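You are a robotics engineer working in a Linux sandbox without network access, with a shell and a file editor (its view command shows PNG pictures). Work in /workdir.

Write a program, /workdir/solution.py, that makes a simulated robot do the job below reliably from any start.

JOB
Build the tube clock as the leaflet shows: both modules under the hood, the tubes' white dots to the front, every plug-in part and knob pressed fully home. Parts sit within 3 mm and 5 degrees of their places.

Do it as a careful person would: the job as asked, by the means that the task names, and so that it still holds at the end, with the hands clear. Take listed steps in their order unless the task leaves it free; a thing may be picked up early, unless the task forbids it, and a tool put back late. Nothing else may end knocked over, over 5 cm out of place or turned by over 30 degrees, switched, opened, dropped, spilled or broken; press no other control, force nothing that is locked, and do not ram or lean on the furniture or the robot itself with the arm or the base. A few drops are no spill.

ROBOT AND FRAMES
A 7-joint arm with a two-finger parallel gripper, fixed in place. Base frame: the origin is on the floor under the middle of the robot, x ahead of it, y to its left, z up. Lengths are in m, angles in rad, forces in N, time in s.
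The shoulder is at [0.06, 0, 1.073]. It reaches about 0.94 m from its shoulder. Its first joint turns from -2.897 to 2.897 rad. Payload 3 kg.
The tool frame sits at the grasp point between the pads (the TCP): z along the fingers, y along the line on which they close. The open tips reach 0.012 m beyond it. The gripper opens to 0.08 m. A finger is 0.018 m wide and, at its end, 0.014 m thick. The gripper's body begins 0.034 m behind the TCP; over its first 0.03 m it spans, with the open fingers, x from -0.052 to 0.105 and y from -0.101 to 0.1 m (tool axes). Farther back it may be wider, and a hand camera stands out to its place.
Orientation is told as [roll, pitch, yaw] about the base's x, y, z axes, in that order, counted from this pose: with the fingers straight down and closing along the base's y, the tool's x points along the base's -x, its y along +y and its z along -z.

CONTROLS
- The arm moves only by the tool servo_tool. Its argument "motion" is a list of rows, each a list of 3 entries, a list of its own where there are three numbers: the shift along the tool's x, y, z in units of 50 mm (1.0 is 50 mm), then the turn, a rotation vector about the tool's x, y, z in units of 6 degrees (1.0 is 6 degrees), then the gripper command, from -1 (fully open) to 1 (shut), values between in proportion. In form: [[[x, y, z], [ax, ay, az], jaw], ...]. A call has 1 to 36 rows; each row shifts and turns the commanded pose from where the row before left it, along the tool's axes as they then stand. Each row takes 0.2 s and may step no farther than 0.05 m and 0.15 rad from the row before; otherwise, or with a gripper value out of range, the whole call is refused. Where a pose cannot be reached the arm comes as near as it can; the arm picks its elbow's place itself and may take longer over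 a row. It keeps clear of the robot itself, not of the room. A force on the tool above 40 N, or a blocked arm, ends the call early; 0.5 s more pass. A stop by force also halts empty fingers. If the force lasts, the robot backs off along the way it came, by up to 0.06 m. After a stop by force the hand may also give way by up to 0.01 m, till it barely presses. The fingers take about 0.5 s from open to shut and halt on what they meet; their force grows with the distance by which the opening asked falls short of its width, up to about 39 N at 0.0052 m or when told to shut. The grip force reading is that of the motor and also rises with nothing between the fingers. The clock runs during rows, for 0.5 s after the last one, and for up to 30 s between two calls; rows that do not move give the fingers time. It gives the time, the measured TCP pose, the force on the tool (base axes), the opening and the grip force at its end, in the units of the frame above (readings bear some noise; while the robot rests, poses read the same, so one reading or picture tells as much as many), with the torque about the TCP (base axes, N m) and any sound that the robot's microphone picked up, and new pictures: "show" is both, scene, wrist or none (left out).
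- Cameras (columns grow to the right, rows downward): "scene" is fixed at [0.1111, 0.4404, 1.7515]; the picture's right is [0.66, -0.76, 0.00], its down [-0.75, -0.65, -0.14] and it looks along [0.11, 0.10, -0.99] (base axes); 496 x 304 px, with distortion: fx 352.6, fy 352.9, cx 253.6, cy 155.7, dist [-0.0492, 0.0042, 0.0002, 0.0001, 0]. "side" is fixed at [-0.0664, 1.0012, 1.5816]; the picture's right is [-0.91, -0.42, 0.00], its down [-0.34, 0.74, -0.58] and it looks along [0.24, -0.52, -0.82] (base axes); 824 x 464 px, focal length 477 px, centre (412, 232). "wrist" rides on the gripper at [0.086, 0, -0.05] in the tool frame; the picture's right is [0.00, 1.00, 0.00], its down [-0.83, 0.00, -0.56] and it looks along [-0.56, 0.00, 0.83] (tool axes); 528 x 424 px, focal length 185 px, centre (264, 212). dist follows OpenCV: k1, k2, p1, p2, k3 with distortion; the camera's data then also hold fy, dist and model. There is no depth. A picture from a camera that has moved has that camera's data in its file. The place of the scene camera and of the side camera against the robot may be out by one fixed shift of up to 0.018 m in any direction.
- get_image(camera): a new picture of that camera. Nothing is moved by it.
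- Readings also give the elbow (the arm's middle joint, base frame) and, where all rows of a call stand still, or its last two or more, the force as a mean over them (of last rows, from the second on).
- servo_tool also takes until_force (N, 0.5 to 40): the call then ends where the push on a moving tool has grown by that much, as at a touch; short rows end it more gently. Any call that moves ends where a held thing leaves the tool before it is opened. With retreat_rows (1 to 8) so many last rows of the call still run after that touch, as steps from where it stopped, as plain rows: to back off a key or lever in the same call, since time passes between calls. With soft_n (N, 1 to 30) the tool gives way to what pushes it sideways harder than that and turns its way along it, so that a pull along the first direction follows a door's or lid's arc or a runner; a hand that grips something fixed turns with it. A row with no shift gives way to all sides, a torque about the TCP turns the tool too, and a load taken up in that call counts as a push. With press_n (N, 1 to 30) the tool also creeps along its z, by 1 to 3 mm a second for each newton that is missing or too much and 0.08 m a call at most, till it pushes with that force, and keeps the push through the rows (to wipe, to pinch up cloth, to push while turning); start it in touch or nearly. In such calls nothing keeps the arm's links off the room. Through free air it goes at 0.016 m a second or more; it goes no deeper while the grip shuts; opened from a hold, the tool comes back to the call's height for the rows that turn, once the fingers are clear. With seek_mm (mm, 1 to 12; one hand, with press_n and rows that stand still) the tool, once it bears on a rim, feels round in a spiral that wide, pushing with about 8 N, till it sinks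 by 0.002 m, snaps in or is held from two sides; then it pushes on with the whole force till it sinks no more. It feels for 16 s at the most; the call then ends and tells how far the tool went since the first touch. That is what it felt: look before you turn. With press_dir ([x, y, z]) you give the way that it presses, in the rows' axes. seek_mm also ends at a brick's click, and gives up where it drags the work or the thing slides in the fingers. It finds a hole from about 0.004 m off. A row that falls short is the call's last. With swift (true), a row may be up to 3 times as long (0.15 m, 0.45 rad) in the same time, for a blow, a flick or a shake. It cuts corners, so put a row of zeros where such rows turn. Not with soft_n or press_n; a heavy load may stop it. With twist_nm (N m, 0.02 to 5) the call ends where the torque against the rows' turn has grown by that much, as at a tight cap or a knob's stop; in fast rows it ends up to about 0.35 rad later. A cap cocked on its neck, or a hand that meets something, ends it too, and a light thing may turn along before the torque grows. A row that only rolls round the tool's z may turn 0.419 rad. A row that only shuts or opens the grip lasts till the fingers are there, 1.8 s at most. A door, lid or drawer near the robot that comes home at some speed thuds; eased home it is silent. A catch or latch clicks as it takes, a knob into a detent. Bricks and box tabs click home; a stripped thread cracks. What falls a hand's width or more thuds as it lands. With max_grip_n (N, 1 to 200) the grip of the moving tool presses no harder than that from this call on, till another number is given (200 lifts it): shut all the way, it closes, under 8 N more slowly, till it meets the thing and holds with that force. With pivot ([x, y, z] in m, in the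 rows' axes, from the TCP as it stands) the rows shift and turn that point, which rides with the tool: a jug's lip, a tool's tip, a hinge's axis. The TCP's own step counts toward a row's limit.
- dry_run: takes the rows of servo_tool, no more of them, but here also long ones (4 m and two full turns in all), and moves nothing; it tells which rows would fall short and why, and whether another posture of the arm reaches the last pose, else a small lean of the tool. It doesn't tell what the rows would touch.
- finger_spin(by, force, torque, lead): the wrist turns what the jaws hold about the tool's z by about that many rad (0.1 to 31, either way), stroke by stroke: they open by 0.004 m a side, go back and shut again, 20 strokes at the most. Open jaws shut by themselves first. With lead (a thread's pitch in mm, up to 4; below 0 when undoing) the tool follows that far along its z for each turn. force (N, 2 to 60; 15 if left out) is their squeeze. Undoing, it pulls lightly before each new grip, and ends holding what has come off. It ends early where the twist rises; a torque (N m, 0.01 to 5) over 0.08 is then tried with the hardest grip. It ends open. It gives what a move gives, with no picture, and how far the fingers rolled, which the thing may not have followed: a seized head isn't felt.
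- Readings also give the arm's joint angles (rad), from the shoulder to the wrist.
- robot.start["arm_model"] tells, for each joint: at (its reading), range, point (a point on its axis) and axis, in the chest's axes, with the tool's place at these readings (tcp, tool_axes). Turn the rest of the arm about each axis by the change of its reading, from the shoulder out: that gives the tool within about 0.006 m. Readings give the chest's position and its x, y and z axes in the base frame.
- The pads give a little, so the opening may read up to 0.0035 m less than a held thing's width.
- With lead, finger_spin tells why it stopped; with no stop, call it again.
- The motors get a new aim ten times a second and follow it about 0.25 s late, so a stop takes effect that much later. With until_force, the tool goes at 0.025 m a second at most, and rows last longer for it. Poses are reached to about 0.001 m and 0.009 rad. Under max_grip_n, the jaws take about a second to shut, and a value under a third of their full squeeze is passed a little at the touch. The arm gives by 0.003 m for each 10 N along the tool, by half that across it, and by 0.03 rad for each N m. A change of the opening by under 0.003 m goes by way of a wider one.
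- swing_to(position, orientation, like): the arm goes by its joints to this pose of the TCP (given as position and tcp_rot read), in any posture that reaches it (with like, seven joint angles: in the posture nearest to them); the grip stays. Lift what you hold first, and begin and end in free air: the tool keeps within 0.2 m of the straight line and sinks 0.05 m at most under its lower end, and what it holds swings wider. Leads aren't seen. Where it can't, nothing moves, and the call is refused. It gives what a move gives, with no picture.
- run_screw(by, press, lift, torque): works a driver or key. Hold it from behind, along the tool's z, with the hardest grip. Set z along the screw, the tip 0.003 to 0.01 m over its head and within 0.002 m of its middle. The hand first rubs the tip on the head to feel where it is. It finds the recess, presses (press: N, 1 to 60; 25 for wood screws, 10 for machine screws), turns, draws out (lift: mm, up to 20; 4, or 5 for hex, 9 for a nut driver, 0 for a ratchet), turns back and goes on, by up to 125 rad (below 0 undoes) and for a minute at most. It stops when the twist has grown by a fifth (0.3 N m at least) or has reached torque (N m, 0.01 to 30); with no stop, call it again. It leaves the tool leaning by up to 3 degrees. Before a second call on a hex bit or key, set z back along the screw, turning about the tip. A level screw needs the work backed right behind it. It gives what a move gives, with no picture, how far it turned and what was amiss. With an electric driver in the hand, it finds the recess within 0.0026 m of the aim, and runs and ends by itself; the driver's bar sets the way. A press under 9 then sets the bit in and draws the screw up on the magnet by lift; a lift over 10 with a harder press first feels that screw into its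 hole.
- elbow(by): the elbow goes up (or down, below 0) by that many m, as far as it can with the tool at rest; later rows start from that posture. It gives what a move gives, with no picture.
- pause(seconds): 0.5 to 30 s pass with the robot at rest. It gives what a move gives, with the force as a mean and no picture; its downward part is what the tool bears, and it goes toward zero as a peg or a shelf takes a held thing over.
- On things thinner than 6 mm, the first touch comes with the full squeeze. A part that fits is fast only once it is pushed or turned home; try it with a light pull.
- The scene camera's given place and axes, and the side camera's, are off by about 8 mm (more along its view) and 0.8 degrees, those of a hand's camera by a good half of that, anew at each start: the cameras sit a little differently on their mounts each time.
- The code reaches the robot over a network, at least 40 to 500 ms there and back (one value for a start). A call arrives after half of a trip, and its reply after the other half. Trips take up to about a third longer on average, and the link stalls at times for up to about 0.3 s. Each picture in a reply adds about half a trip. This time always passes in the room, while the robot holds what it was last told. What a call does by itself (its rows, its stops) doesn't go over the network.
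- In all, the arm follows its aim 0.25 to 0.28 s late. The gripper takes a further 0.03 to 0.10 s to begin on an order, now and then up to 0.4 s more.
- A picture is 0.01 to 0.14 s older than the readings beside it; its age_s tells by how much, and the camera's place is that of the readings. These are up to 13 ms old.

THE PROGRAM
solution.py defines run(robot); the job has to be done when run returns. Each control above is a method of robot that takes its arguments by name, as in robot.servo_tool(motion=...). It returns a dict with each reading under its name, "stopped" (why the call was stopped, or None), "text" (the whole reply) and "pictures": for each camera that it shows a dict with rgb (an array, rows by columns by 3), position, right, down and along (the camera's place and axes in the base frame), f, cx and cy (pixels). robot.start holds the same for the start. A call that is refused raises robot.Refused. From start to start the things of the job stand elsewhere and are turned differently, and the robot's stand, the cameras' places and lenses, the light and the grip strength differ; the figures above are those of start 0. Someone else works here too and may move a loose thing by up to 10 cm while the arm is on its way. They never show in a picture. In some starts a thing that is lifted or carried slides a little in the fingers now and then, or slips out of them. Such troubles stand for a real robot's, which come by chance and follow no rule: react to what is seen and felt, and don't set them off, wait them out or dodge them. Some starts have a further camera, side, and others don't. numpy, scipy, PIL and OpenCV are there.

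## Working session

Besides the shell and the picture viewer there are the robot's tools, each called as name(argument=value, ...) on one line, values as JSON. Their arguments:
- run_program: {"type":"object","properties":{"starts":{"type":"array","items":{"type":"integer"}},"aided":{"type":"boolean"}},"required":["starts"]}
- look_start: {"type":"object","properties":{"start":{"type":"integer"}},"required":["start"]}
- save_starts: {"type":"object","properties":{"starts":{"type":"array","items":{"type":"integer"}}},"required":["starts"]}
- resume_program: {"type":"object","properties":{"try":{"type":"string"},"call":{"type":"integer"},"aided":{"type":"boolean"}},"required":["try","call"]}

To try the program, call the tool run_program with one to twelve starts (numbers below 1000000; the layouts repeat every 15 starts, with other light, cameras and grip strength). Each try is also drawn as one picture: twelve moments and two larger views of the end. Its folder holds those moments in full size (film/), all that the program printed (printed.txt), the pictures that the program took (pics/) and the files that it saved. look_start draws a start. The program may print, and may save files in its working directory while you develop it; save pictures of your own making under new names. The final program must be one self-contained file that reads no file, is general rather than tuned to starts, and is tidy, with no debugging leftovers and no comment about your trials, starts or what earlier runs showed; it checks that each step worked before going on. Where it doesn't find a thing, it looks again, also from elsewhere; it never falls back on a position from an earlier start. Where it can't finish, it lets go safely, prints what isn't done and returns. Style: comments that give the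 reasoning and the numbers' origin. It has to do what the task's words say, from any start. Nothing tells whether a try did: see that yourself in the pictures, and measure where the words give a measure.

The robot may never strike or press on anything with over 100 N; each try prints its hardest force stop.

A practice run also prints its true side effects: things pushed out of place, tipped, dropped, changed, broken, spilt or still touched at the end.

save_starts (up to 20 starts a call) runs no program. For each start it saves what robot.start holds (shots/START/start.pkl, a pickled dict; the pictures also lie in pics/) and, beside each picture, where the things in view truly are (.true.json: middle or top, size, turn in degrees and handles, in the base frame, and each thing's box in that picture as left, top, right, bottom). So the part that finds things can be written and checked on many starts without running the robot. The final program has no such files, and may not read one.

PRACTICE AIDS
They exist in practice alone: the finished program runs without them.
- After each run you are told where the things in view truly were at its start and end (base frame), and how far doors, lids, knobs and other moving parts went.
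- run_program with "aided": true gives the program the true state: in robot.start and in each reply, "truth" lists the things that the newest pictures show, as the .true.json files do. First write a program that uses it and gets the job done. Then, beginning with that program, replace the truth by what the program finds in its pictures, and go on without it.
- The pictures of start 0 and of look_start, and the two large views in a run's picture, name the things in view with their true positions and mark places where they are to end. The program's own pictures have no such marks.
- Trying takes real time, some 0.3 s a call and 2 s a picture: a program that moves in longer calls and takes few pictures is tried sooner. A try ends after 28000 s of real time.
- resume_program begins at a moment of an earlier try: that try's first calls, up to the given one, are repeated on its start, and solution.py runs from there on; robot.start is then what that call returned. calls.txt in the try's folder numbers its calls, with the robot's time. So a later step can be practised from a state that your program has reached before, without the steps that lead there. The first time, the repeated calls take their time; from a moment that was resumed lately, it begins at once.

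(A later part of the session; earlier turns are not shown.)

```bash
cd /workdir && cat src/40_arm.py src/50_bench.py
```

```text
# ---------------------------------------------------------------------------
# The arm
# ---------------------------------------------------------------------------

DOWN = pose(np.diag([-1.0, 1.0, -1.0]))  # the tool at orientation zero
STILL = [0.0, 0.0, 0.0]


def tool_pose(reply):
    rotation = Rotation.from_euler("xyz", reply["tcp_rot"]).as_matrix()
    return pose(rotation, np.array(reply["position"]) * 1000) @ DOWN


def tool_at(place, yaw, tilt=0):
    """A tool pose: the camera looks along the heading yaw, and a tilt above 0 raises it."""
    return shift(*place) @ turn("z", yaw) @ turn("y", tilt) @ DOWN


def raised(tool, height):
    return moved(tool, UP * height)


class Setback(Exception):
    """A step did not go as planned."""


class Slip(Setback):
    """A part has shifted in the fingers; all else is as it was."""


class Kinematics:
    """The arm's own model of its joints, to tell beforehand how it would follow a path."""

    def __init__(self, start):
        model = start["arm_model"]
        chest = pose(np.array(start["chest axes"]).T, np.array(start["chest position"]) * 1000)
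        # Joints stay 0.1 rad from their ends, and the elbow 0.3 rad from straight, which it is at 0.47.
        self.zero, self.limits = np.array(model["at"]), np.array(model["range"]) + [0.1, -0.1]
        self.limits[3, 0] = 0.77
        self.points = apply(chest, np.array(model["point"]) * 1000)
        self.axes = unit(np.array(model["axis"]) @ chest[:3, :3].T)
        self.tool = chest @ pose(np.array(model["tool_axes"]).T, np.array(model["tcp"]) * 1000)
        self.cross = np.cross(np.eye(3)[None], self.axes[:, None])

    def forward(self, joints):
        """The tool's pose, and a point on each joint's axis with that axis."""
        angle = (joints - self.zero)[:, None, None]
        links = np.tile(np.eye(4), (7, 1, 1))
        links[:, :3, :3] += np.sin(angle) * self.cross + (1 - np.cos(angle)) * self.cross @ self.cross
        links[:, :3, 3] = self.points - (links[:, :3, :3] @ self.points[..., None])[..., 0]
        for i in range(1, 7):
            links[i] = links[i - 1] @ links[i]
        points = (links[:, :3, :3] @ self.points[..., None])[..., 0] + links[:, :3, 3]
        return links[6] @ self.tool, points, (links[:, :3, :3] @ self.axes[..., None])[..., 0]

    def solve(self, joints, goal, steps=10):
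        """The joint angles at a pose, by the least motion from these; None if there are none near."""
        free = np.ones(7)
        for _ in range(steps):
            tool, points, axes = self.forward(joints)
            # Metres and radians are weighed against each other by a lever of 0.3 m.
            error = np.r_[(goal[:3, 3] - tool[:3, 3]) / 1000,
                          0.3 * cv2.Rodrigues(goal[:3, :3] @ tool[:3, :3].T)[0].ravel()]
            size = np.linalg.norm(error)
            if size < 0.0005:
                return joints
            jacobian = np.vstack([np.cross(axes, (tool[:3, 3] - points) / 1000).T, 0.3 * axes.T]) * free
            wish = joints + jacobian.T @ np.linalg.solve(jacobian @ jacobian.T + 3e-4 * np.eye(6),
                                                         error * min(1, 0.12 / size))
            joints = np.clip(wish, *self.limits.T)
            free *= joints == wish
        return None

    def wrist_turn(self, tool):
        """How far (degrees) the last joint is from the middle of its range with the hand at about this pose."""
        # With the hand down, that joint's angle is the arm's heading less the tool's yaw.
        angle = heading(tool[:3, 3] - self.points[0]) - (heading(tool[:3, 1]) - 90)
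        return (angle - np.degrees(self.limits[6].mean()) + 180) % 360 - 180

    def posture(self, goal):
        """Joint angles with the elbow up at which the tool has this pose, or None."""
        # The search begins facing the goal: shoulder a little forward, elbow bent, hand down.
        first, last = np.radians([heading(goal[:3, 3] - self.points[0]), self.wrist_turn(goal)])
        return self.solve(np.array([first, 0.3, 0, 1.9, 0, 1.0, self.limits[6].mean() + last]), goal, 20)

    def follow(self, joints, path):
        """The joint angles at each pose of a path, or None if it takes a joint to its end."""
        found = []
        for goal in path:
            joints = self.solve(joints, goal)
            if joints is None or (joints[:, None] == self.limits).any():
                return None
            found.append(joints)
        return found


class Arm:
    """The robot's controls in mm and poses. Rows count from the commanded pose, kept here as aim."""

    def __init__(self, robot):
        self.robot, self.kinematics = robot, Kinematics(robot.start)
        self.heard = ""
        self.read(robot.start)
        self.aim, self.jaw = self.pose, max(1 - self.gap / 40, -1)

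    def read(self, reply):
        self.reply, self.pose = reply, tool_pose(reply)
        self.joints = np.array(reply["joint angles"])
        self.gap = reply["finger_gap"] * 1000
        self.force = np.array(reply.get("mean force", reply["contact_force"]))
        self.heard += f" {reply.get('heard') or ''}"

    def swing(self, goal, joints):
        """Go to a pose with all joints turning evenly."""
        orientation = Rotation.from_matrix((goal @ DOWN)[:3, :3]).as_euler("xyz")
        try:
            self.read(self.robot.swing_to(position=(goal[:3, 3] / 1000).tolist(),
                                          orientation=orientation.tolist(), like=joints.tolist()))
        except self.robot.Refused as refusal:
            raise Setback(f"a swing was refused: {refusal}") from None
        self.aim = goal
        if self.reply["stopped"] or apart(self.pose, goal)[0] > 5:
            self.aim = self.pose
            raise Setback(f"a swing fell short: {self.reply['stopped']}")

    def move(self, path, step=15.0, spin=8.0, rest=0, **options):
        """Go through poses in rows of step mm and spin degrees at most, then stand for some rows. True if not stopped."""
        rows, last = [], self.aim
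        for goal in path:
            distance, angle = apart(last, goal)
            count = max(1, int(np.ceil(max(distance / step, angle / spin) - 1e-6)))
            poses = [blend(last, goal, i / count) for i in range(count + 1)]
            for before, after in zip(poses, poses[1:]):
                six = untwist(inverse(before) @ after)
                rows.append((after, [(six[:3] / 50).tolist(), (six[3:] / 6).tolist(), self.jaw]))
            last = goal
        rows += [(last, [STILL, STILL, self.jaw])] * rest
        for first in range(0, len(rows), 36):
            poses, motion = zip(*rows[first:first + 36])
            self.read(self.robot.servo_tool(motion=list(motion), **options))
            if self.reply["stopped"] or "out of reach" in self.reply["text"]:
                self.aim = self.pose
                return False
            self.aim = poses[-1]
        return True

    def settle(self, goal, within=0.4):
        """Joint friction leaves the tool up to a mm off its aim: correct by the readings."""
        for _ in range(3):
            distance, angle = apart(self.pose, goal)
            if distance < within and angle < 0.5:
                break
            self.aim = blend(self.aim, self.pose, 0.6)
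            self.move([goal])

    def grip(self, gap):
        self.jaw = float(np.clip(1 - gap / 40, -1, 1))
        self.move([], rest=2)

    def press(self, force, path=(), rows=8, **options):
        """Push straight down with a force, through some poses and then for some rows."""
        self.move(path, spin=1.5, rest=rows, press_n=force, press_dir=(-self.aim[2, :3]).tolist(), **options)
        # The aim ends below the tool, by what the arm and its joints' friction give: 0.5 mm a newton.
        self.aim = raised(self.pose, -0.5 * max(self.force[2], 0))

    def unload(self):
        """Ease a push off, so that the tool does not lunge when it lets go."""
        if self.force[2] > 4:
            self.press(2, rows=9, soft_n=1)

# ---------------------------------------------------------------------------
# The bench: where everything is believed to be
# ---------------------------------------------------------------------------

# The mat with a border of table about it, as it shows from afar.
MAT_ON_TABLE = Kind("mat on table", [box(720, 300, (-1, 0), "mat"), box(820, 400, (-2, -1), "table")])


class Blueness(Evidence):
    """Evidence for the mat while the light's colour is not known yet."""

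    def favour(self, paint):
        blue = self.seen[..., 2] - self.seen[..., 1]
        # The mat's paint is about 15 % bluer than the greens and greys that fill most of a picture.
        like = np.exp(-((blue - np.percentile(blue, 35) - 0.15) / 0.07) ** 4)
        # The border has half the mat's area, so an even tint scores nothing.
        return like if paint == PAINT_NUMBER["mat"] else -2 * like


def find_mat(views, shoulder):
    """The mat's pose with its front towards the robot, and how well it fits."""
    evidences = [Blueness(view, []) for view in views]
    scorer, found = Scorer(MAT_ON_TABLE, evidences, 600), []
    for evidence in evidences * 2:
        # Guesses lie on the rays of mat-like pixels, at the heights of a work table.
        pixels = np.argwhere(evidence.favour(PAINT_NUMBER["mat"]) > 0.9)[:, ::-1]
        if len(pixels):
            count, eye = 1000, evidence.view.eye
            rays = evidence.view.rays(RANDOM.choice(pixels, count))
            places = eye + rays * ((RANDOM.uniform(600, 900, count) - eye[2]) / np.minimum(rays[:, 2], -0.1))[:, None]
            places[:, :2] += RANDOM.normal(0, 100, (count, 2))
            guesses = poses_at(yaws(RANDOM.uniform(0, 360, count)), places=places)
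            found.append(scorer.climb(guesses, [50, 50, 30, 0, 0, 10], keep=20, budget=160))
    if not found:
        return None, 0
    best = found[scorer.rate(np.array(found))[0].argmax()]
    if best[:3, 1] @ (best[:3, 3] - shoulder) < 0:
        best = best @ turn("z", 180)
    return best, scorer.quality(best)


class Bench:
    """All things with their poses. Those that are fitted to the base ride with it."""

    def __init__(self, mat):
        self.table, self.mat, self.holders, self.headroom = (Thing(kind, mat) for kind in (TABLE, MAT, HOLDERS, HEADROOM))
        # Until it is seen, the leaflet is taken to stand as near as it could: at the mat's back edge.
        self.leaflet, self.base = Thing(LEAFLET, mat @ shift(0, 245, -10)), Thing(BASE, mat)
        self.loose, self.fitted = [], {}

    @property
    def things(self):
        return [self.table, self.mat, self.holders, self.leaflet, self.base, *self.fitted, *self.loose]

    def without(self, *things):
        return [thing for thing in self.things if thing not in things]

    def put_mat(self, place):
        self.table.pose = self.mat.pose = self.holders.pose = self.headroom.pose = place

    def put_base(self, place):
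        self.base.pose = place
        for thing, seat in self.fitted.items():
            thing.pose = place @ seat

    def forget(self, thing):
        self.fitted.pop(thing, None)
        self.loose = [other for other in self.loose if other is not thing]

    def fit(self, thing, seat):
        self.forget(thing)
        self.fitted[thing], thing.pose = seat, self.base.pose @ seat

    def open_steps(self):
        """The leaflet's steps that are not done yet: a kind of part with its empty seats."""
        steps = [(kind, [seat for seat in seats if not any(seat is other for other in self.fitted.values())])
                 for kind, seats in STEPS]
        return [(kind, seats) for kind, seats in steps if seats]

    def add(self, thing):
        """Enter a part that has been found. One that is home counts as fitted: unsnapped, it would be 3 mm high."""
        self.forget(thing)
        self.loose.append(thing)
        for seat in dict(self.open_steps()).get(thing.kind, ()):
            off = inverse(self.base.pose @ seat) @ thing.pose
            ends = apply(off, thing.kind.hull.points) - thing.kind.hull.points
            if np.linalg.norm(off[:2, 3]) < 2.5 and abs(off[2, 3]) < 1.5 and np.abs(ends[:, 2]).max() < 2.2:
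                self.fit(thing, seat)

    def lift_out(self, kind, poses):
        """Raise poses that reach into the mat or the table."""
        corners = (inverse(self.mat.pose) @ poses)[:, :3] @ np.c_[kind.hull.points, np.ones(len(kind.hull.points))].T
        on_mat = (np.abs(corners[:, 0]) < 358) & (np.abs(corners[:, 1]) < 148)
        poses[:, 2, 3] += np.maximum((np.where(on_mat, -1, -11) - corners[:, 2]).max(axis=1), 0)
        return poses

    def lacking(self, kind):
        return KIT[kind] - sum(thing.kind is kind for thing in self.things)


class Obstacles:
    """Tells how near moving things come to some that stand still."""

    ROOMY = 20.0

    def __init__(self, things):
        self.broad = [thing for thing in things if thing.kind.broad]
        clouds = [apply(thing.pose, thing.kind.dots) for thing in things if thing.kind not in (TABLE, MAT, HEADROOM)]
        points = np.vstack(clouds + [np.zeros((1, 3))])
        self.points = points[np.argsort(points[:, 2])]

    def gap(self, movers):
        """The least distance, up to ROOMY; below 0 where they overlap."""
        least = self.ROOMY
        for mover in movers:
            corners = apply(mover.pose, mover.kind.body.points)
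            for thing in self.broad:
                least = min(least, thing.kind.body.distance(apply(inverse(thing.pose), corners)).min())
            for solid in mover.kind.body.solids:
                corners = apply(mover.pose, solid.points)
                low, high = corners.min(axis=0) - least, corners.max(axis=0) + least
                near = self.points[slice(*np.searchsorted(self.points[:, 2], [low[2], high[2]]))]
                near = near[(near[:, 0] > low[0]) & (near[:, 0] < high[0]) & (near[:, 1] > low[1]) & (near[:, 1] < high[1])]
                if len(near):
                    least = min(least, solid.distance(apply(inverse(mover.pose), near)).min())
                if least < 0:
                    return least
        return least

    def arm_gap(self, joint_points):
        """The same for the forearm, taken as balls of 105 mm radius from the elbow to the wrist."""
        centres = np.linspace(joint_points[3], joint_points[5], 4)
        near = self.points[np.searchsorted(self.points[:, 2], centres[:, 2].min() - 105 - self.ROOMY):]
        gaps = [thing.kind.body.distance(apply(inverse(thing.pose), centres)).min() for thing in self.broad]
        gaps += [np.linalg.norm(near - centre, axis=1).min() for centre in centres if len(near)]
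        return min([self.ROOMY] + [gap - 105 for gap in gaps])


class Pilot:
    """Takes the hand, and what it holds, across the bench without touching anything."""

    def __init__(self, arm, bench):
        self.arm, self.bench, self.kinematics = arm, bench, arm.kinematics
        self.held = self.grasp = None  # the part in the hand, and how it sits there

    def movers(self, tool):
        load = [Thing(self.held.kind, tool @ inverse(self.grasp.pose))] if self.held else []
        return hand(tool, self.arm.gap) + load

    def airspace(self):
        """What the hand keeps clear of on its way: all things, and wherever a part could be unseen."""
        return Obstacles(self.bench.without(self.held) + [self.bench.headroom])

    def gap_at(self, joints, obstacles):
        tool, points, _ = self.kinematics.forward(joints)
        return min(obstacles.gap(self.movers(tool)), obstacles.arm_gap(points))

    def swing_is_free(self, first, last, obstacles):
        """Whether a swing keeps 15 mm off everything, or as far as its ends do."""
        # A step of 0.03 rad moves the hand by 25 mm at the most.
        count = int(np.abs(last - first).max() / 0.03) + 2
        needed = min(15, self.gap_at(first, obstacles) - 2, self.gap_at(last, obstacles) - 2)
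        return all(self.gap_at(joints, obstacles) > needed for joints in np.linspace(first, last, count)[1:-1])

    def above(self, tool, joints, level):
        """The pose straight over this one, at a level over the mat or as near to it as the arm gets."""
        top = self.bench.mat.pose[2, 3] + level
        while tool[2, 3] < top - 10:
            higher = raised(tool, min(40, top - tool[2, 3]))
            found = self.kinematics.solve(joints, higher)
            if found is None:
                break
            tool, joints = higher, found
        return tool, joints

    def rise(self):
        """Go straight up out of the things."""
        arm, obstacles = self.arm, self.airspace()
        height = next((h for h in range(0, 200, 10) if obstacles.gap(self.movers(raised(arm.pose, h))) > 13), 200)
        if height:
            arm.move([raised(arm.aim, height)], step=8)

    def travel(self, goal, joints):
        """Swing to a pose, directly if the way is free, else by way of higher poses."""
        arm, obstacles = self.arm, self.airspace()
        for level in (0, 150, 190, 240, 300, 370):
            route = [(arm.aim, arm.joints), self.above(arm.aim, arm.joints, level),
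                     self.above(goal, joints, level), (goal, joints)]
            legs = [(first, *last) for (_, first), last in zip(route, route[1:]) if last[1] is not first]
            if all(self.swing_is_free(first, last, obstacles) for first, _, last in legs):
                for first, tool, last in legs:
                    # A swing that bows far from the straight line is refused, so a wide one goes in pieces.
                    pieces = int(np.abs(last - first)[:6].max() / 1.0) + 1
                    for between in np.linspace(first, last, pieces + 1)[1:-1]:
                        arm.swing(self.kinematics.forward(between)[0], between)
                    arm.swing(tool, last)
                return
        raise Setback("there is no free way for the hand")
```

```bash
cd /workdir && cat src/60_eyes.py
```

```text
# ---------------------------------------------------------------------------
# Looking
# ---------------------------------------------------------------------------

# Pictures that cover the bench twice: the point looked at (mat's frame), the heading (0 is towards
# the back) and the tool's tilt. The unlike headings and tilts also fix the camera's place on the hand.
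SURVEY = [((0, -20), 0, -20), ((-260, 0), 0, 0), ((-270, 20), 110, -10), ((-40, 30), 90, 25),
          ((0, 50), 180, 0), ((260, 20), 130, 15), ((270, 0), -20, 0)]
FLAT = np.array([1, 1, 0, 0, 0, 1])  # the freedom of a thing that slides on the mat


class Eyes:
    """Takes pictures with the hand's camera and keeps the bench up to date by them."""

    def __init__(self, pilot, start):
        self.pilot, self.arm, self.bench = pilot, pilot.arm, pilot.bench
        self.mount = inverse(tool_pose(start)) @ camera_pose(start["pictures"]["wrist"])

    def snap(self):
        arm, pilot = self.arm, self.pilot
        arm.move([], rest=1, show="wrist")
        if pilot.held:
            pilot.held.pose = arm.pose @ inverse(pilot.grasp.pose)
        view = View(arm.reply["pictures"]["wrist"], arm.pose, hand(arm.pose, arm.gap))
        view.pose = arm.pose @ self.mount
        view.balance(self.bench.things)
        return view

    def viewpoint(self, target, yaw, tilt, distance):
        """A free pose, with its joint angles, from which the camera faces a point much as asked."""
        obstacles = self.pilot.airspace()
        choices = itertools.product(range(-160, 181, 20), (tilt, tilt - 15, tilt - 30, tilt + 15), (1, 1.15, 1.3, 1.6))
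        for swerve, slant, stretch in sorted(choices, key=lambda c: abs(c[0]) + 1.5 * abs(c[1] - tilt) + 120 * c[2]):
            tool = tool_at((0, 0, 0), yaw + swerve, slant)
            tool = moved(tool, target - apply(tool @ self.mount, UP * distance * stretch))
            if obstacles.gap(self.pilot.movers(tool)) > 13:
                joints = self.pilot.kinematics.posture(tool)
                if joints is not None and self.pilot.gap_at(joints, obstacles) > 12:
                    return tool, joints
        raise Setback("there is no place to look from")

    def look(self, target, yaw, tilt=0, distance=150):
        self.pilot.travel(*self.viewpoint(target, yaw, tilt, distance))
        return self.snap()

    def sweep(self, swerve=0):
        """The survey's pictures; a swerve takes them from other sides."""
        mat = self.bench.mat.pose
        return [self.look(apply(mat, (*point, 0)), heading(mat[:3, 1]) + yaw + swerve, tilt, 310)
                for point, yaw, tilt in SURVEY]

    def evidences(self, thing, views, reach=0, sort=Evidence):
        """What the pictures show about a thing's place, and so much farther, that the others do not explain."""
        others = self.bench.without(thing, *(self.bench.fitted if thing is self.bench.base else ()))
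        return [sort(view.about(thing.middle, thing.kind.body.radius + reach), others) for view in views]

    def nudge(self, thing, views, spread, axes=np.eye(3), reaches=(3, 2, 2)):
        """Fit a thing's edges to the pictures by shifts and turns about its middle. Gives the share found."""
        start, frame = thing.pose, pose(axes, thing.middle)
        subjects = [thing] + (list(self.bench.fitted) if thing is self.bench.base else [])

        def place(numbers):
            thing.pose = frame @ twist(numbers) @ inverse(frame) @ start
            if thing is self.bench.base:
                self.bench.put_base(thing.pose)

        numbers, share = adjust(views, subjects, self.bench.things, place, np.maximum(spread, 1e-3), reaches)
        place(numbers)
        return share

    def slide(self, kind, evidences, xs, ys, yaw, height=0):
        """The best pose for a large thing that lies flat, within bounds in the mat's frame, and its quality."""
        scorer, count = Scorer(kind, evidences, 400), 1500
        places = np.c_[RANDOM.uniform(*xs, count), RANDOM.uniform(*ys, count), np.full(count, height)]
        guesses = self.bench.mat.pose @ poses_at(yaws(RANDOM.uniform(-yaw, yaw, count)), places=places)
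        best = scorer.climb(guesses, FLAT * [15, 15, 0, 0, 0, 6], rounds=10, keep=16, budget=128)
        return best, scorer.quality(best)

    def find_base(self, views):
        """Find the base anywhere near the mat's middle, with the hood on it or without."""
        bench = self.bench
        evidences = [Evidence(view, [bench.table, bench.mat, bench.holders, bench.leaflet]) for view in views]
        found = [self.slide(kind, evidences, (-150, 150), (-100, 170), 40) for kind in (BASE, COVERED)]
        place, quality = max(found, key=lambda result: result[1])
        note("base", *(result[1] for result in found))
        if quality < 0.1:
            raise Setback("the base is not in sight")
        bench.put_base(place)

    def find_hood(self, views):
        """Find the hood on the mat, on the base or, however it leans, on other things."""
        bench = self.bench
        evidences = [Evidence(view, bench.things) for view in views]
        scorer, lift_out = Scorer(HOOD, evidences, 400), functools.partial(bench.lift_out, HOOD)
        # Its ends look alike; a turn of under 90 degrees keeps the side in front that was there.
        flat = [self.slide(HOOD, evidences, (-330, 330), (-200, 200), 85, height)[0] for height in (0, 0, 35)]
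        guesses = np.repeat(flat + [raised(bench.base.pose, 22)], 5, axis=0)
        hood = Thing(HOOD, scorer.climb(guesses, [6, 6, 6, 8, 3, 2], keep=20, budget=200, mend=lift_out))
        note("hood", scorer.quality(hood.pose), hood)
        if scorer.quality(hood.pose) < 0.3:
            raise Setback("the hood is not in sight")
        bench.loose.append(hood)
        self.nudge(hood, views, [5, 5, 5, 5, 2, 2], reaches=(5, 3, 2))
        self.nudge(bench.base, views, FLAT * [5, 5, 0, 0, 0, 2], reaches=(5, 3, 2, 2))
        note("hood", hood)
        bench.add(hood)

    def stand_up(self, thing, within):
        """A thing that seems to lean by only a little stands on its flat end. True if this one does."""
        upright = lean(thing.pose) < within
        if upright:
            thing.pose = poses_at(yaws([heading(thing.pose[:3, 0])]), thing.kind.body.middle, thing.middle)[0]
        return upright

    def calibrate(self, views):
        """Find the mat, base and hood closely, and with them the camera's true place on the hand."""
        bench = self.bench
        mat, mount = bench.mat.pose, self.mount

        def place_mat(numbers):
            bench.put_mat(mat @ twist([*numbers[:3], 0, 0, numbers[3]]))

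        place_mat(adjust(views, [bench.mat], [bench.table, bench.mat], place_mat, [40, 40, 30, 3], (28, 16, 8, 5))[0])
        for view in views:
            view.balance([bench.table, bench.mat])
        evidences = [Evidence(view, [bench.table, bench.mat, bench.holders]) for view in views]
        leaflet, quality = self.slide(LEAFLET, evidences, (-300, 300), (245, 450), 30, -10)
        if quality > 0.2:
            bench.leaflet.pose = leaflet
        self.find_base(views)
        hood, quality = self.slide(HOOD, evidences, (-150, 150), (-150, 120), 60)
        if quality < 0.2:
            raise Setback("the hood is not in sight")
        bench.loose = [Thing(HOOD, hood)]
        mat = bench.mat.pose
        base, hood = inverse(mat) @ bench.base.pose, inverse(mat) @ hood

        def place(numbers):
            place_mat(numbers)
            bench.put_base(bench.mat.pose @ base @ twist([*numbers[4:6], 0, 0, 0, numbers[6]]))
            bench.loose[0].pose = bench.mat.pose @ hood @ twist([*numbers[7:9], 0, 0, 0, numbers[9]])
            self.mount = mount @ twist(numbers[10:])
            for view in views:
                view.pose = view.tool @ self.mount

        numbers, share = adjust(views, [bench.mat, bench.holders, bench.base, bench.loose[0]], bench.things, place,
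                                [5, 5, 8, 1] + [5, 5, 2] * 2 + [5] * 3 + [1] * 3, (8, 5, 3, 2, 2))
        place(numbers)
        note("calibrated", share, untwist(inverse(mount) @ self.mount))
        if share < 0.5:
            raise Setback("the pictures do not agree")
        self.nudge(bench.leaflet, views, FLAT * [8, 8, 0, 0, 0, 3], reaches=(8, 5, 3))
        note("leaflet", bench.leaflet)

    def spot(self, views):
        """Find the parts that the bench lacks among what the pictures show and nothing known explains."""
        bench = self.bench
        evidences = [Evidence(view, bench.things) for view in views]
        # A grid over the table as far as a part could have been moved or have rolled.
        points = apply(bench.mat.pose, np.mgrid[-500:501:4, -240:290:4, -2:80:7].reshape(3, -1).T)
        points = points[LEAFLET.body.distance(apply(inverse(bench.leaflet.pose), points)) > 10]
        located = [e.locate((e.projection @ np.c_[points, np.ones(len(points))].T).astype(np.float32)) for e in evidences]
        witnesses = sum(seen.astype(np.float32) for _, seen in located)
        for kind in KIT:
            tried, misses = np.zeros(len(points), bool), 0
            while bench.lacking(kind) and misses < 3 and kind is not HOOD:
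                votes = sum(cv2.blur(evidence.favour(kind.mark), (3, 3)).ravel()[index] * seen
                            for evidence, (index, seen) in zip(evidences, located)) / (witnesses + 1)
                mark = points[np.where(tried, -1, votes).argmax()]
                tried |= np.linalg.norm(points - mark, axis=1) < 25
                note("seed", kind.name, apply(inverse(bench.mat.pose), mark), votes.max())
                # From afar the tubes and the lamp are the same dark colour.
                thing = self.inspect(mark, [kind] + [LAMP] * (kind is TUBE and bench.lacking(LAMP)))
                if thing:
                    for evidence in evidences:
                        evidence.explain(thing)
                else:
                    misses += 1

    def inspect(self, point, kinds):
        """Look closely at a point from three sides. A part of these kinds that is there joins the bench."""
        bench = self.bench
        views = [self.look(point, heading(bench.mat.pose[:3, 1]) + side, -10) for side in (0, 100, -130)]
        evidences = [Evidence(view.about(point, 70), bench.things) for view in views]
        for kind in kinds:
            thing = self.recognise(kind, point, evidences)
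            if thing:
                bench.loose.append(thing)
                share = self.nudge(thing, views, [2, 2, 2, 6, 6, 6])
                note("found", share, thing)
                if share > 0.45:
                    self.orient(thing, views)
                    bench.add(thing)
                    note("  fine", thing, thing.oriented)
                    return thing
                bench.forget(thing)
        return None

    def recognise(self, kind, point, evidences):
        """The part that best explains the pictures with any of its solids at a point, or None."""
        scorer, count = Scorer(kind, evidences), 6000
        anchors = RANDOM.choice([solid.middle for solid in kind.looks.solids], count)
        guesses = poses_at(resting(kind, count), anchors, point + RANDOM.normal(0, 6, (count, 3)))
        best = scorer.climb(guesses, [3, 3, 3, 14, 14, 20], rounds=18, mend=functools.partial(self.bench.lift_out, kind))
        note("quality", scorer.quality(best))
        return Thing(kind, best) if scorer.quality(best) > 0.2 else None

    def orient(self, thing, views):
        """Settle what the outline leaves open: which end of a knob is up, and where a tube's dot is."""
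        kind = thing.kind
        if kind is KNOB:
            self.find_detail(thing, BORE, np.array([np.eye(4), shift(0, 0, 16) @ turn("x", 180)]), views)
        upright = self.stand_up(thing, 8 if kind is KNOB else 4)
        if upright:
            self.nudge(thing, views, [2, 2, 2, 0, 0, 4])
        thing.oriented = kind is not TUBE
        if kind is TUBE:
            spins = poses_at(yaws(np.arange(0, 360, 2)))
            self.find_detail(thing, DOT, spins, views)
            # The dot's edges tell the turn to half a degree, but only when seen from straight ahead.
            for _ in range(3 * upright):
                facing = heading(thing.pose[:3, 1])
                views = views + [self.look(apply(thing.pose, (0, 0, 25)), facing, -20)]
                if self.find_detail(thing, DOT, spins, views) and (views[-1].eye - thing.middle) @ thing.pose[:3, 1] < -60:
                    thing.oriented = True
                    self.nudge(thing, views[-1:], [0.3, 0.3, 0.3, 0, 0, 4])
                    break

    def find_detail(self, thing, detail, changes, views):
        """Of poses that look alike but for a small detail, take the best. True if the detail shows."""
        poses = thing.pose @ changes
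        merit, sight = Scorer(detail, self.evidences(thing, views, sort=Likeness), 8000).rate(poses)
        note("  detail", merit.max(), merit.min(), sight[merit.argmax()])
        thing.pose = poses[merit.argmax()]
        return merit.max() > 0.5

    def missing(self, views):
        """The parts whose places the pictures show, and show to be empty."""
        gone = []
        for thing in self.bench.loose + list(self.bench.fitted):
            near = [view for view in views if view.contains(view.project(thing.middle), 10)
                    and np.linalg.norm(view.eye - thing.middle) < 420]
            if near and thing is not self.pilot.held:
                merit, sight = Scorer(thing.kind, self.evidences(thing, near)).rate(thing.pose[None])
                if merit[0] < 0: note("  watch", merit[0] / (sight[0] + 50), sight[0], thing)
                if merit[0] < -0.25 * (sight[0] + 50):
                    gone.append(thing)
        return gone

    def confirm(self, thing, view):
        """Whether a picture shows a thing within 3 mm of its believed place, which it then corrects."""
        before = thing.pose
        share = self.nudge(thing, [view], FLAT * [2, 2, 0, 0, 0, 1])
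        note("confirm", thing.kind.name, share, untwist(inverse(before) @ thing.pose))
        return share > 0.4 and apart(before, thing.pose)[0] < 3

    def check_grasp(self, view):
        """Correct the grasp by a picture of the part in the hand. Gives how far it has slid and swung, or None.

        One picture tells distance poorly, but the pads leave only two freedoms: to slide down
        between them and to swing about the line on which they close.
        """
        pilot, thing, expected = self.pilot, self.pilot.held, self.pilot.held.pose
        across = view.tool[:3, 1]
        ahead = unit(np.cross(across, -UP))
        frame = pose(np.c_[ahead, across, np.cross(ahead, across)], apply(expected, pilot.grasp.contact.mean(axis=0)))

        def slipped(numbers):
            return frame @ turn("y", numbers[4]) @ twist(numbers * (np.arange(6) != 4)) @ inverse(frame) @ expected

        def refined(start):
            def place(numbers):
                thing.pose = slipped(start + numbers)

            spread = [0.5 if thing.kind is HOOD else 0.05, 0.2, 1.5, 0.3, 2, 0.3]
            numbers, share = adjust([view], [thing], self.bench.things, place, spread, (3, 2, 2))
            return share, start + numbers

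        share, slip = refined(np.zeros(6))
        if share < 0.65:
            # Edges lead to the truth from 2 mm away; a wide swing is found by the colours first.
            slips = np.array([(0, 0, slide, 0, swing, 0) for slide in range(-2, 32) for swing in range(-120, 121, 4)])
            scorer = Scorer(thing.kind, self.evidences(thing, [view], 45))
            starts = [slips[scorer.rate(np.array([slipped(slip) for slip in slips]))[0].argmax()]]
            starts += [np.array([0, 0, slide, 0, 0, 0]) for slide in range(3, 22, 3)]
            share, slip = max([(share + 0.1, slip)] + [refined(start) for start in starts], key=lambda fit: fit[0])
        note("in hand", share, slip)
        if share < 0.42:
            return None
        thing.pose = slipped(slip)
        pilot.grasp = Grasp(thing.kind, inverse(thing.pose) @ view.tool, pilot.grasp.width)
        return abs(slip[2]), abs(slip[4])
```

```bash
cd /workdir && cat src/70_plans.py
```

```text
# ---------------------------------------------------------------------------
# Planning: how to hold a part so that it can be both picked up and put in its place
# ---------------------------------------------------------------------------

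MARGIN = 1.5  # the least gap to things that the hand passes; their places are known to about 0.7 mm
SLACKS = (8, 4)  # how far each finger opens beyond the part: the more the better


class Grasp:
    """A way to hold a part. pose is the tool's in the part's frame; tilt counts from along its axis."""

    def __init__(self, kind, place, width, cost=0):
        self.kind, self.pose, self.width, self.tilt = kind, place, width, lean(place @ DOWN)
        self.cost = cost + self.tilt / 8

    def contact(self):
        """The part's points that the pads press on, or else the point between them."""
        x, y, z = apply(inverse(self.pose), self.kind.grain).T
        # The pads are 18 mm wide, about 24 mm long, and each gives by over 1.2 mm.
        pressed = (np.abs(x) < 9) & (np.abs(z) < 12) & (np.abs(y) > self.width / 2 - 1.2)
        both = (y[pressed] > 0).any() and (y[pressed] < 0).any()
        return self.kind.grain[pressed] if both else self.pose[None, :3, 3]

    def depth(self):
        """How far the part would have to slide along the fingers to leave them."""
        return 12 - apply(inverse(self.pose), self.contact)[:, 2].min()

    def wobble(self):
        """How easily a push on its peg swings the part: that lever over the length that the pads hold."""
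        length = np.linalg.norm(np.ptp(self.contact @ self.pose[:3, [0, 2]], axis=0))
        return max(self.contact[:, 2].mean(), 20) / max(length, 0.1)

    def is_sound(self):
        """Whether the pads have a hold, and nothing else of the shut hand would touch the part even 1 mm deeper."""
        shut = hand(self.pose @ shift(0, 0, 1), self.width + 1.5)
        return self.wobble < 4.5 and self.depth > 3.5 and alone(self.kind).gap(shut) > 0.4


@functools.cache
def alone(kind):
    return Obstacles([Thing(kind, np.eye(4))])


@functools.cache
def grasps(kind):
    """At each pinch: either way round, at any tilt, and with the pads drawn back by up to 14 mm."""
    found = []
    for (middle, closing, width, cost), side in itertools.product(kind.pinches, (1, -1)):
        y, z = side * np.array(closing), ALONG_X if closing[2] else -UP
        for tilt, back in itertools.product(range(-165, 181, 15), range(0, 15, 2)):
            place = pose(np.c_[np.cross(y, z), y, z], middle) @ turn("y", tilt) @ shift(0, 0, -back)
            found.append(Grasp(kind, place, width, cost + back / 4))
    return found


class Visit:
    """The hand's way down to a tool pose and up again: open on one way, with the part on the other."""

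    def __init__(self, tool, opening, over, joints, movers, room):
        self.tool, self.opening, self.over, self.joints = tool, opening, over, joints
        self.movers, self.room = movers, room


def short_of(tool):
    """Where the open hand begins its last, straight way along the fingers."""
    return tool @ shift(0, 0, -20)


class Plan:
    """A part's way: to a seat on the base, into a holder or onto the free mat."""

    def __init__(self, thing, grasp, fetch, goal, bring, cost):
        self.thing, self.grasp, self.fetch, self.goal, self.bring = thing, grasp, fetch, goal, bring
        self.cost = (cost + grasp.cost + grasp.wobble + max(0, 8 - grasp.depth)
                     + sum(max(0, 8 - visit.room) / 2 for visit in (fetch, bring) if visit))


class Planner:
    """Plans for one part, among all things but those to be ignored."""

    def __init__(self, pilot, thing, ignored=()):
        self.pilot, self.bench, self.thing = pilot, pilot.bench, thing
        others = self.bench.without(thing, *ignored)
        self.obstacles, self.airspace = Obstacles(others), Obstacles(others + [self.bench.headroom])
        self.standing = Obstacles([other for other in others if not other.kind.broad])
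        self.loose = Obstacles([other for other in others if other in self.bench.loose])
        self.floor = self.bench.mat.pose[2, 3]

    def visit(self, place, grasp, load_margin):
        """The hand's way to the part at this pose, or None if it is blocked or out of reach."""
        kind, tool = self.thing.kind, place @ grasp.pose
        for slack in SLACKS:
            opening = min(grasp.width + 2 * slack, 80)
            if self.obstacles.gap(hand(tool, opening)) > MARGIN:
                break
        else:
            return None
        load = [Thing(kind, raised(place, height)) for height in (4, 15, 30, 50)]
        if self.loose.gap(load) < load_margin:
            return None
        for height in range(50, 200, 15):
            over = raised(tool, height)
            if self.airspace.gap(hand(over, opening) + [Thing(kind, raised(place, height))]) > 18:
                break
        else:
            return None
        way = [blend(over, short_of(tool), share) for share in (0.4, 0.7, 1)] + [tool]
        passing_by = [piece for step in way for piece in hand(step, opening)]
        itself = [Thing(piece.kind, inverse(place) @ piece.pose) for piece in passing_by]
        if self.obstacles.gap(passing_by) < MARGIN or alone(kind).gap(itself) < 0.4:
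            return None
        kinematics = self.pilot.kinematics
        joints = kinematics.posture(over)
        down = None if joints is None else kinematics.follow(joints, way)
        if down is None or self.obstacles.arm_gap(kinematics.forward(down[-1])[1]) < 5:
            return None
        return Visit(tool, opening, over, joints, passing_by + load, self.standing.gap(hand(tool, opening)))

    def holds(self, wanted):
        """The wanted grasps by which the part can be picked up, the best first, each with its visit."""
        if self.pilot.held:
            if wanted(self.pilot.grasp):
                yield self.pilot.grasp, None
            return
        place = self.thing.pose
        choice = [grasp for grasp in grasps(self.thing.kind) if wanted(grasp)]
        tools = place @ np.array([grasp.pose for grasp in choice]).reshape(-1, 4, 4)
        slant = np.degrees(np.arccos(np.clip(-tools[:, 2, 2], -1, 1)))
        corners = np.vstack([apply(piece.pose, piece.kind.body.points) for piece in hand(np.eye(4), 20)])
        lowest = (tools[:, 2, :3] @ corners.T).min(axis=1) + tools[:, 2, 3]
        order = np.argsort([grasp.cost for grasp in choice] + slant / 20, kind="stable")
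        for i in order[((slant < 80) & (lowest > self.floor - 10))[order]]:
            visit = choice[i].is_sound and self.visit(place, choice[i], -MARGIN)
            if visit:
                yield choice[i], visit

    def best(self, wanted, goals, load_margin, tries):
        """The best of the first few plans; goals(grasp) gives poses for the part, each with a cost."""
        found, visits = [], {}
        for grasp, fetch in itertools.islice(self.holds(wanted), tries):
            for goal, cost in goals(grasp):
                # A round part gives the same pose of the tool in many ways.
                key = (np.round((goal @ grasp.pose)[:3] * [20, 20, 20, 1]) + 0.0).tobytes(), grasp.width
                if key not in visits:
                    visits[key] = self.visit(goal, grasp, load_margin)
                if visits[key]:
                    found.append(Plan(self.thing, grasp, fetch, goal, visits[key], cost))
                    break
            if len(found) >= 20:
                break
        return min(found, key=lambda plan: plan.cost, default=None)

    def plug_into(self, places):
        """A plan to one of these places. The arm presses well only within 30 degrees of the fingers' line."""
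        kind = self.thing.kind
        turns = range(0, 360, kind.fold or 15)

        def goals(grasp):
            options = [(place @ turn("z", angle), rank) for rank, place in enumerate(places) for angle in turns]
            # A lamp's peg is all but hidden, so the wrist must be free to feel for its turn at the socket.
            weight = 10 if kind is LAMP else 1
            return sorted(((goal, 3 * rank + weight * self.wrist_strain(goal @ grasp.pose)) for goal, rank in options),
                          key=lambda option: option[1])

        return self.best(lambda grasp: grasp.tilt < 33 and grasp.wobble < 2.6, goals, 3, 400) if self.thing.oriented else None

    def wrist_strain(self, tool):
        """0 with the last joint in the middle of its range, 2 near its ends."""
        return abs(self.pilot.kinematics.wrist_turn(tool)) / 90

    def spots(self):
        """Free places in the mat's frame, the best first: far from other things and within easy reach."""
        grid = np.mgrid[-320:321:40, -110:111:37, 8:9].reshape(3, -1).T
        points = apply(self.bench.mat.pose, grid)
        room = np.array([np.linalg.norm(self.standing.points - point, axis=1).min() for point in points])
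        reach = np.linalg.norm((points - self.pilot.kinematics.points[0])[:, :2], axis=1)
        cost = np.maximum(75 - room, 0) / 5 + np.maximum(np.abs(reach - 560) - 90, 0) / 15
        cost += 5 * (np.linalg.norm((points - self.thing.middle)[:, :2], axis=1) < 50)  # its present place was no good
        return [(grid[i], cost[i]) for i in np.argsort(cost)[:30] if room[i] > 35]

    def set_down(self, leans):
        """A plan to put the part on the free mat, so that it leans by an angle within these bounds."""
        kind, mat = self.thing.kind, self.bench.mat.pose
        tilted = [tool_at((0, 0, 0), 0, tilt) for tilt in range(-30, 76, 15)]

        @functools.cache
        def stances(grasp):
            """Tool poses over the origin at which the part touches the mat and the hand does not."""
            found = []
            for place in [np.eye(4)] + [tool @ inverse(grasp.pose) for tool in tilted]:
                if leans[0] <= lean(place) <= leans[1] and lean(place @ grasp.pose @ DOWN) < 85:
                    place = moved(place, -apply(place, kind.body.middle))
                    place = raised(place, -apply(place, kind.body.points)[:, 2].min())
                    pieces = hand(place @ grasp.pose, grasp.width)
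                    if min(apply(piece.pose, piece.kind.body.points)[:, 2].min() for piece in pieces) > MARGIN:
                        found.append(place)
            return sorted(found, key=lean)[:2]

        def goals(grasp):
            for place, (point, cost) in itertools.product(stances(grasp), self.spots):
                options = [shift(*point[:2], 0) @ turn("z", yaw) @ place for yaw in range(0, 360, 30)]
                # All of it comes to rest on the mat, and the hood keeps its front to the front.
                options = [mat @ option for option in options if (kind is not HOOD or option[0, 0] > 0.8)
                           and (np.abs(apply(option, kind.hull.points)[:, :2]) < (350, 145)).all()]
                # With the wrist a quarter turn from its middle, a lying part can next be taken either way round.
                for goal in sorted(options, key=lambda option: abs(self.wrist_strain(option @ grasp.pose) - (lean(place) > 80))):
                    yield goal, cost + lean(place) / 10

        return self.best(stances, goals, 20, 60)

    def put_right(self):
        """A plan that leaves the part easier to take, or at least elsewhere."""
        thing, kind = self.thing, self.thing.kind
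        # A module tips over on its peg; its holder keeps it upright.
        holder = self.bench.mat.pose @ HOLDER_OF[kind] if kind in HOLDER_OF else None
        plan = self.plug_into([holder]) if holder is not None and apart(holder, thing.pose)[0] > 3 else None
        if plan:
            return plan, True
        # A squat part that is turned part of the way falls on towards upright; a slender one may only lie.
        for leans in [(0, 0.1)] + ([(85, 100)] if kind.slender else [(0, lean(thing.pose) - 40), (0, 180)]):
            plan = self.set_down(leans)
            if plan:
                return plan, False
        return None, False
```

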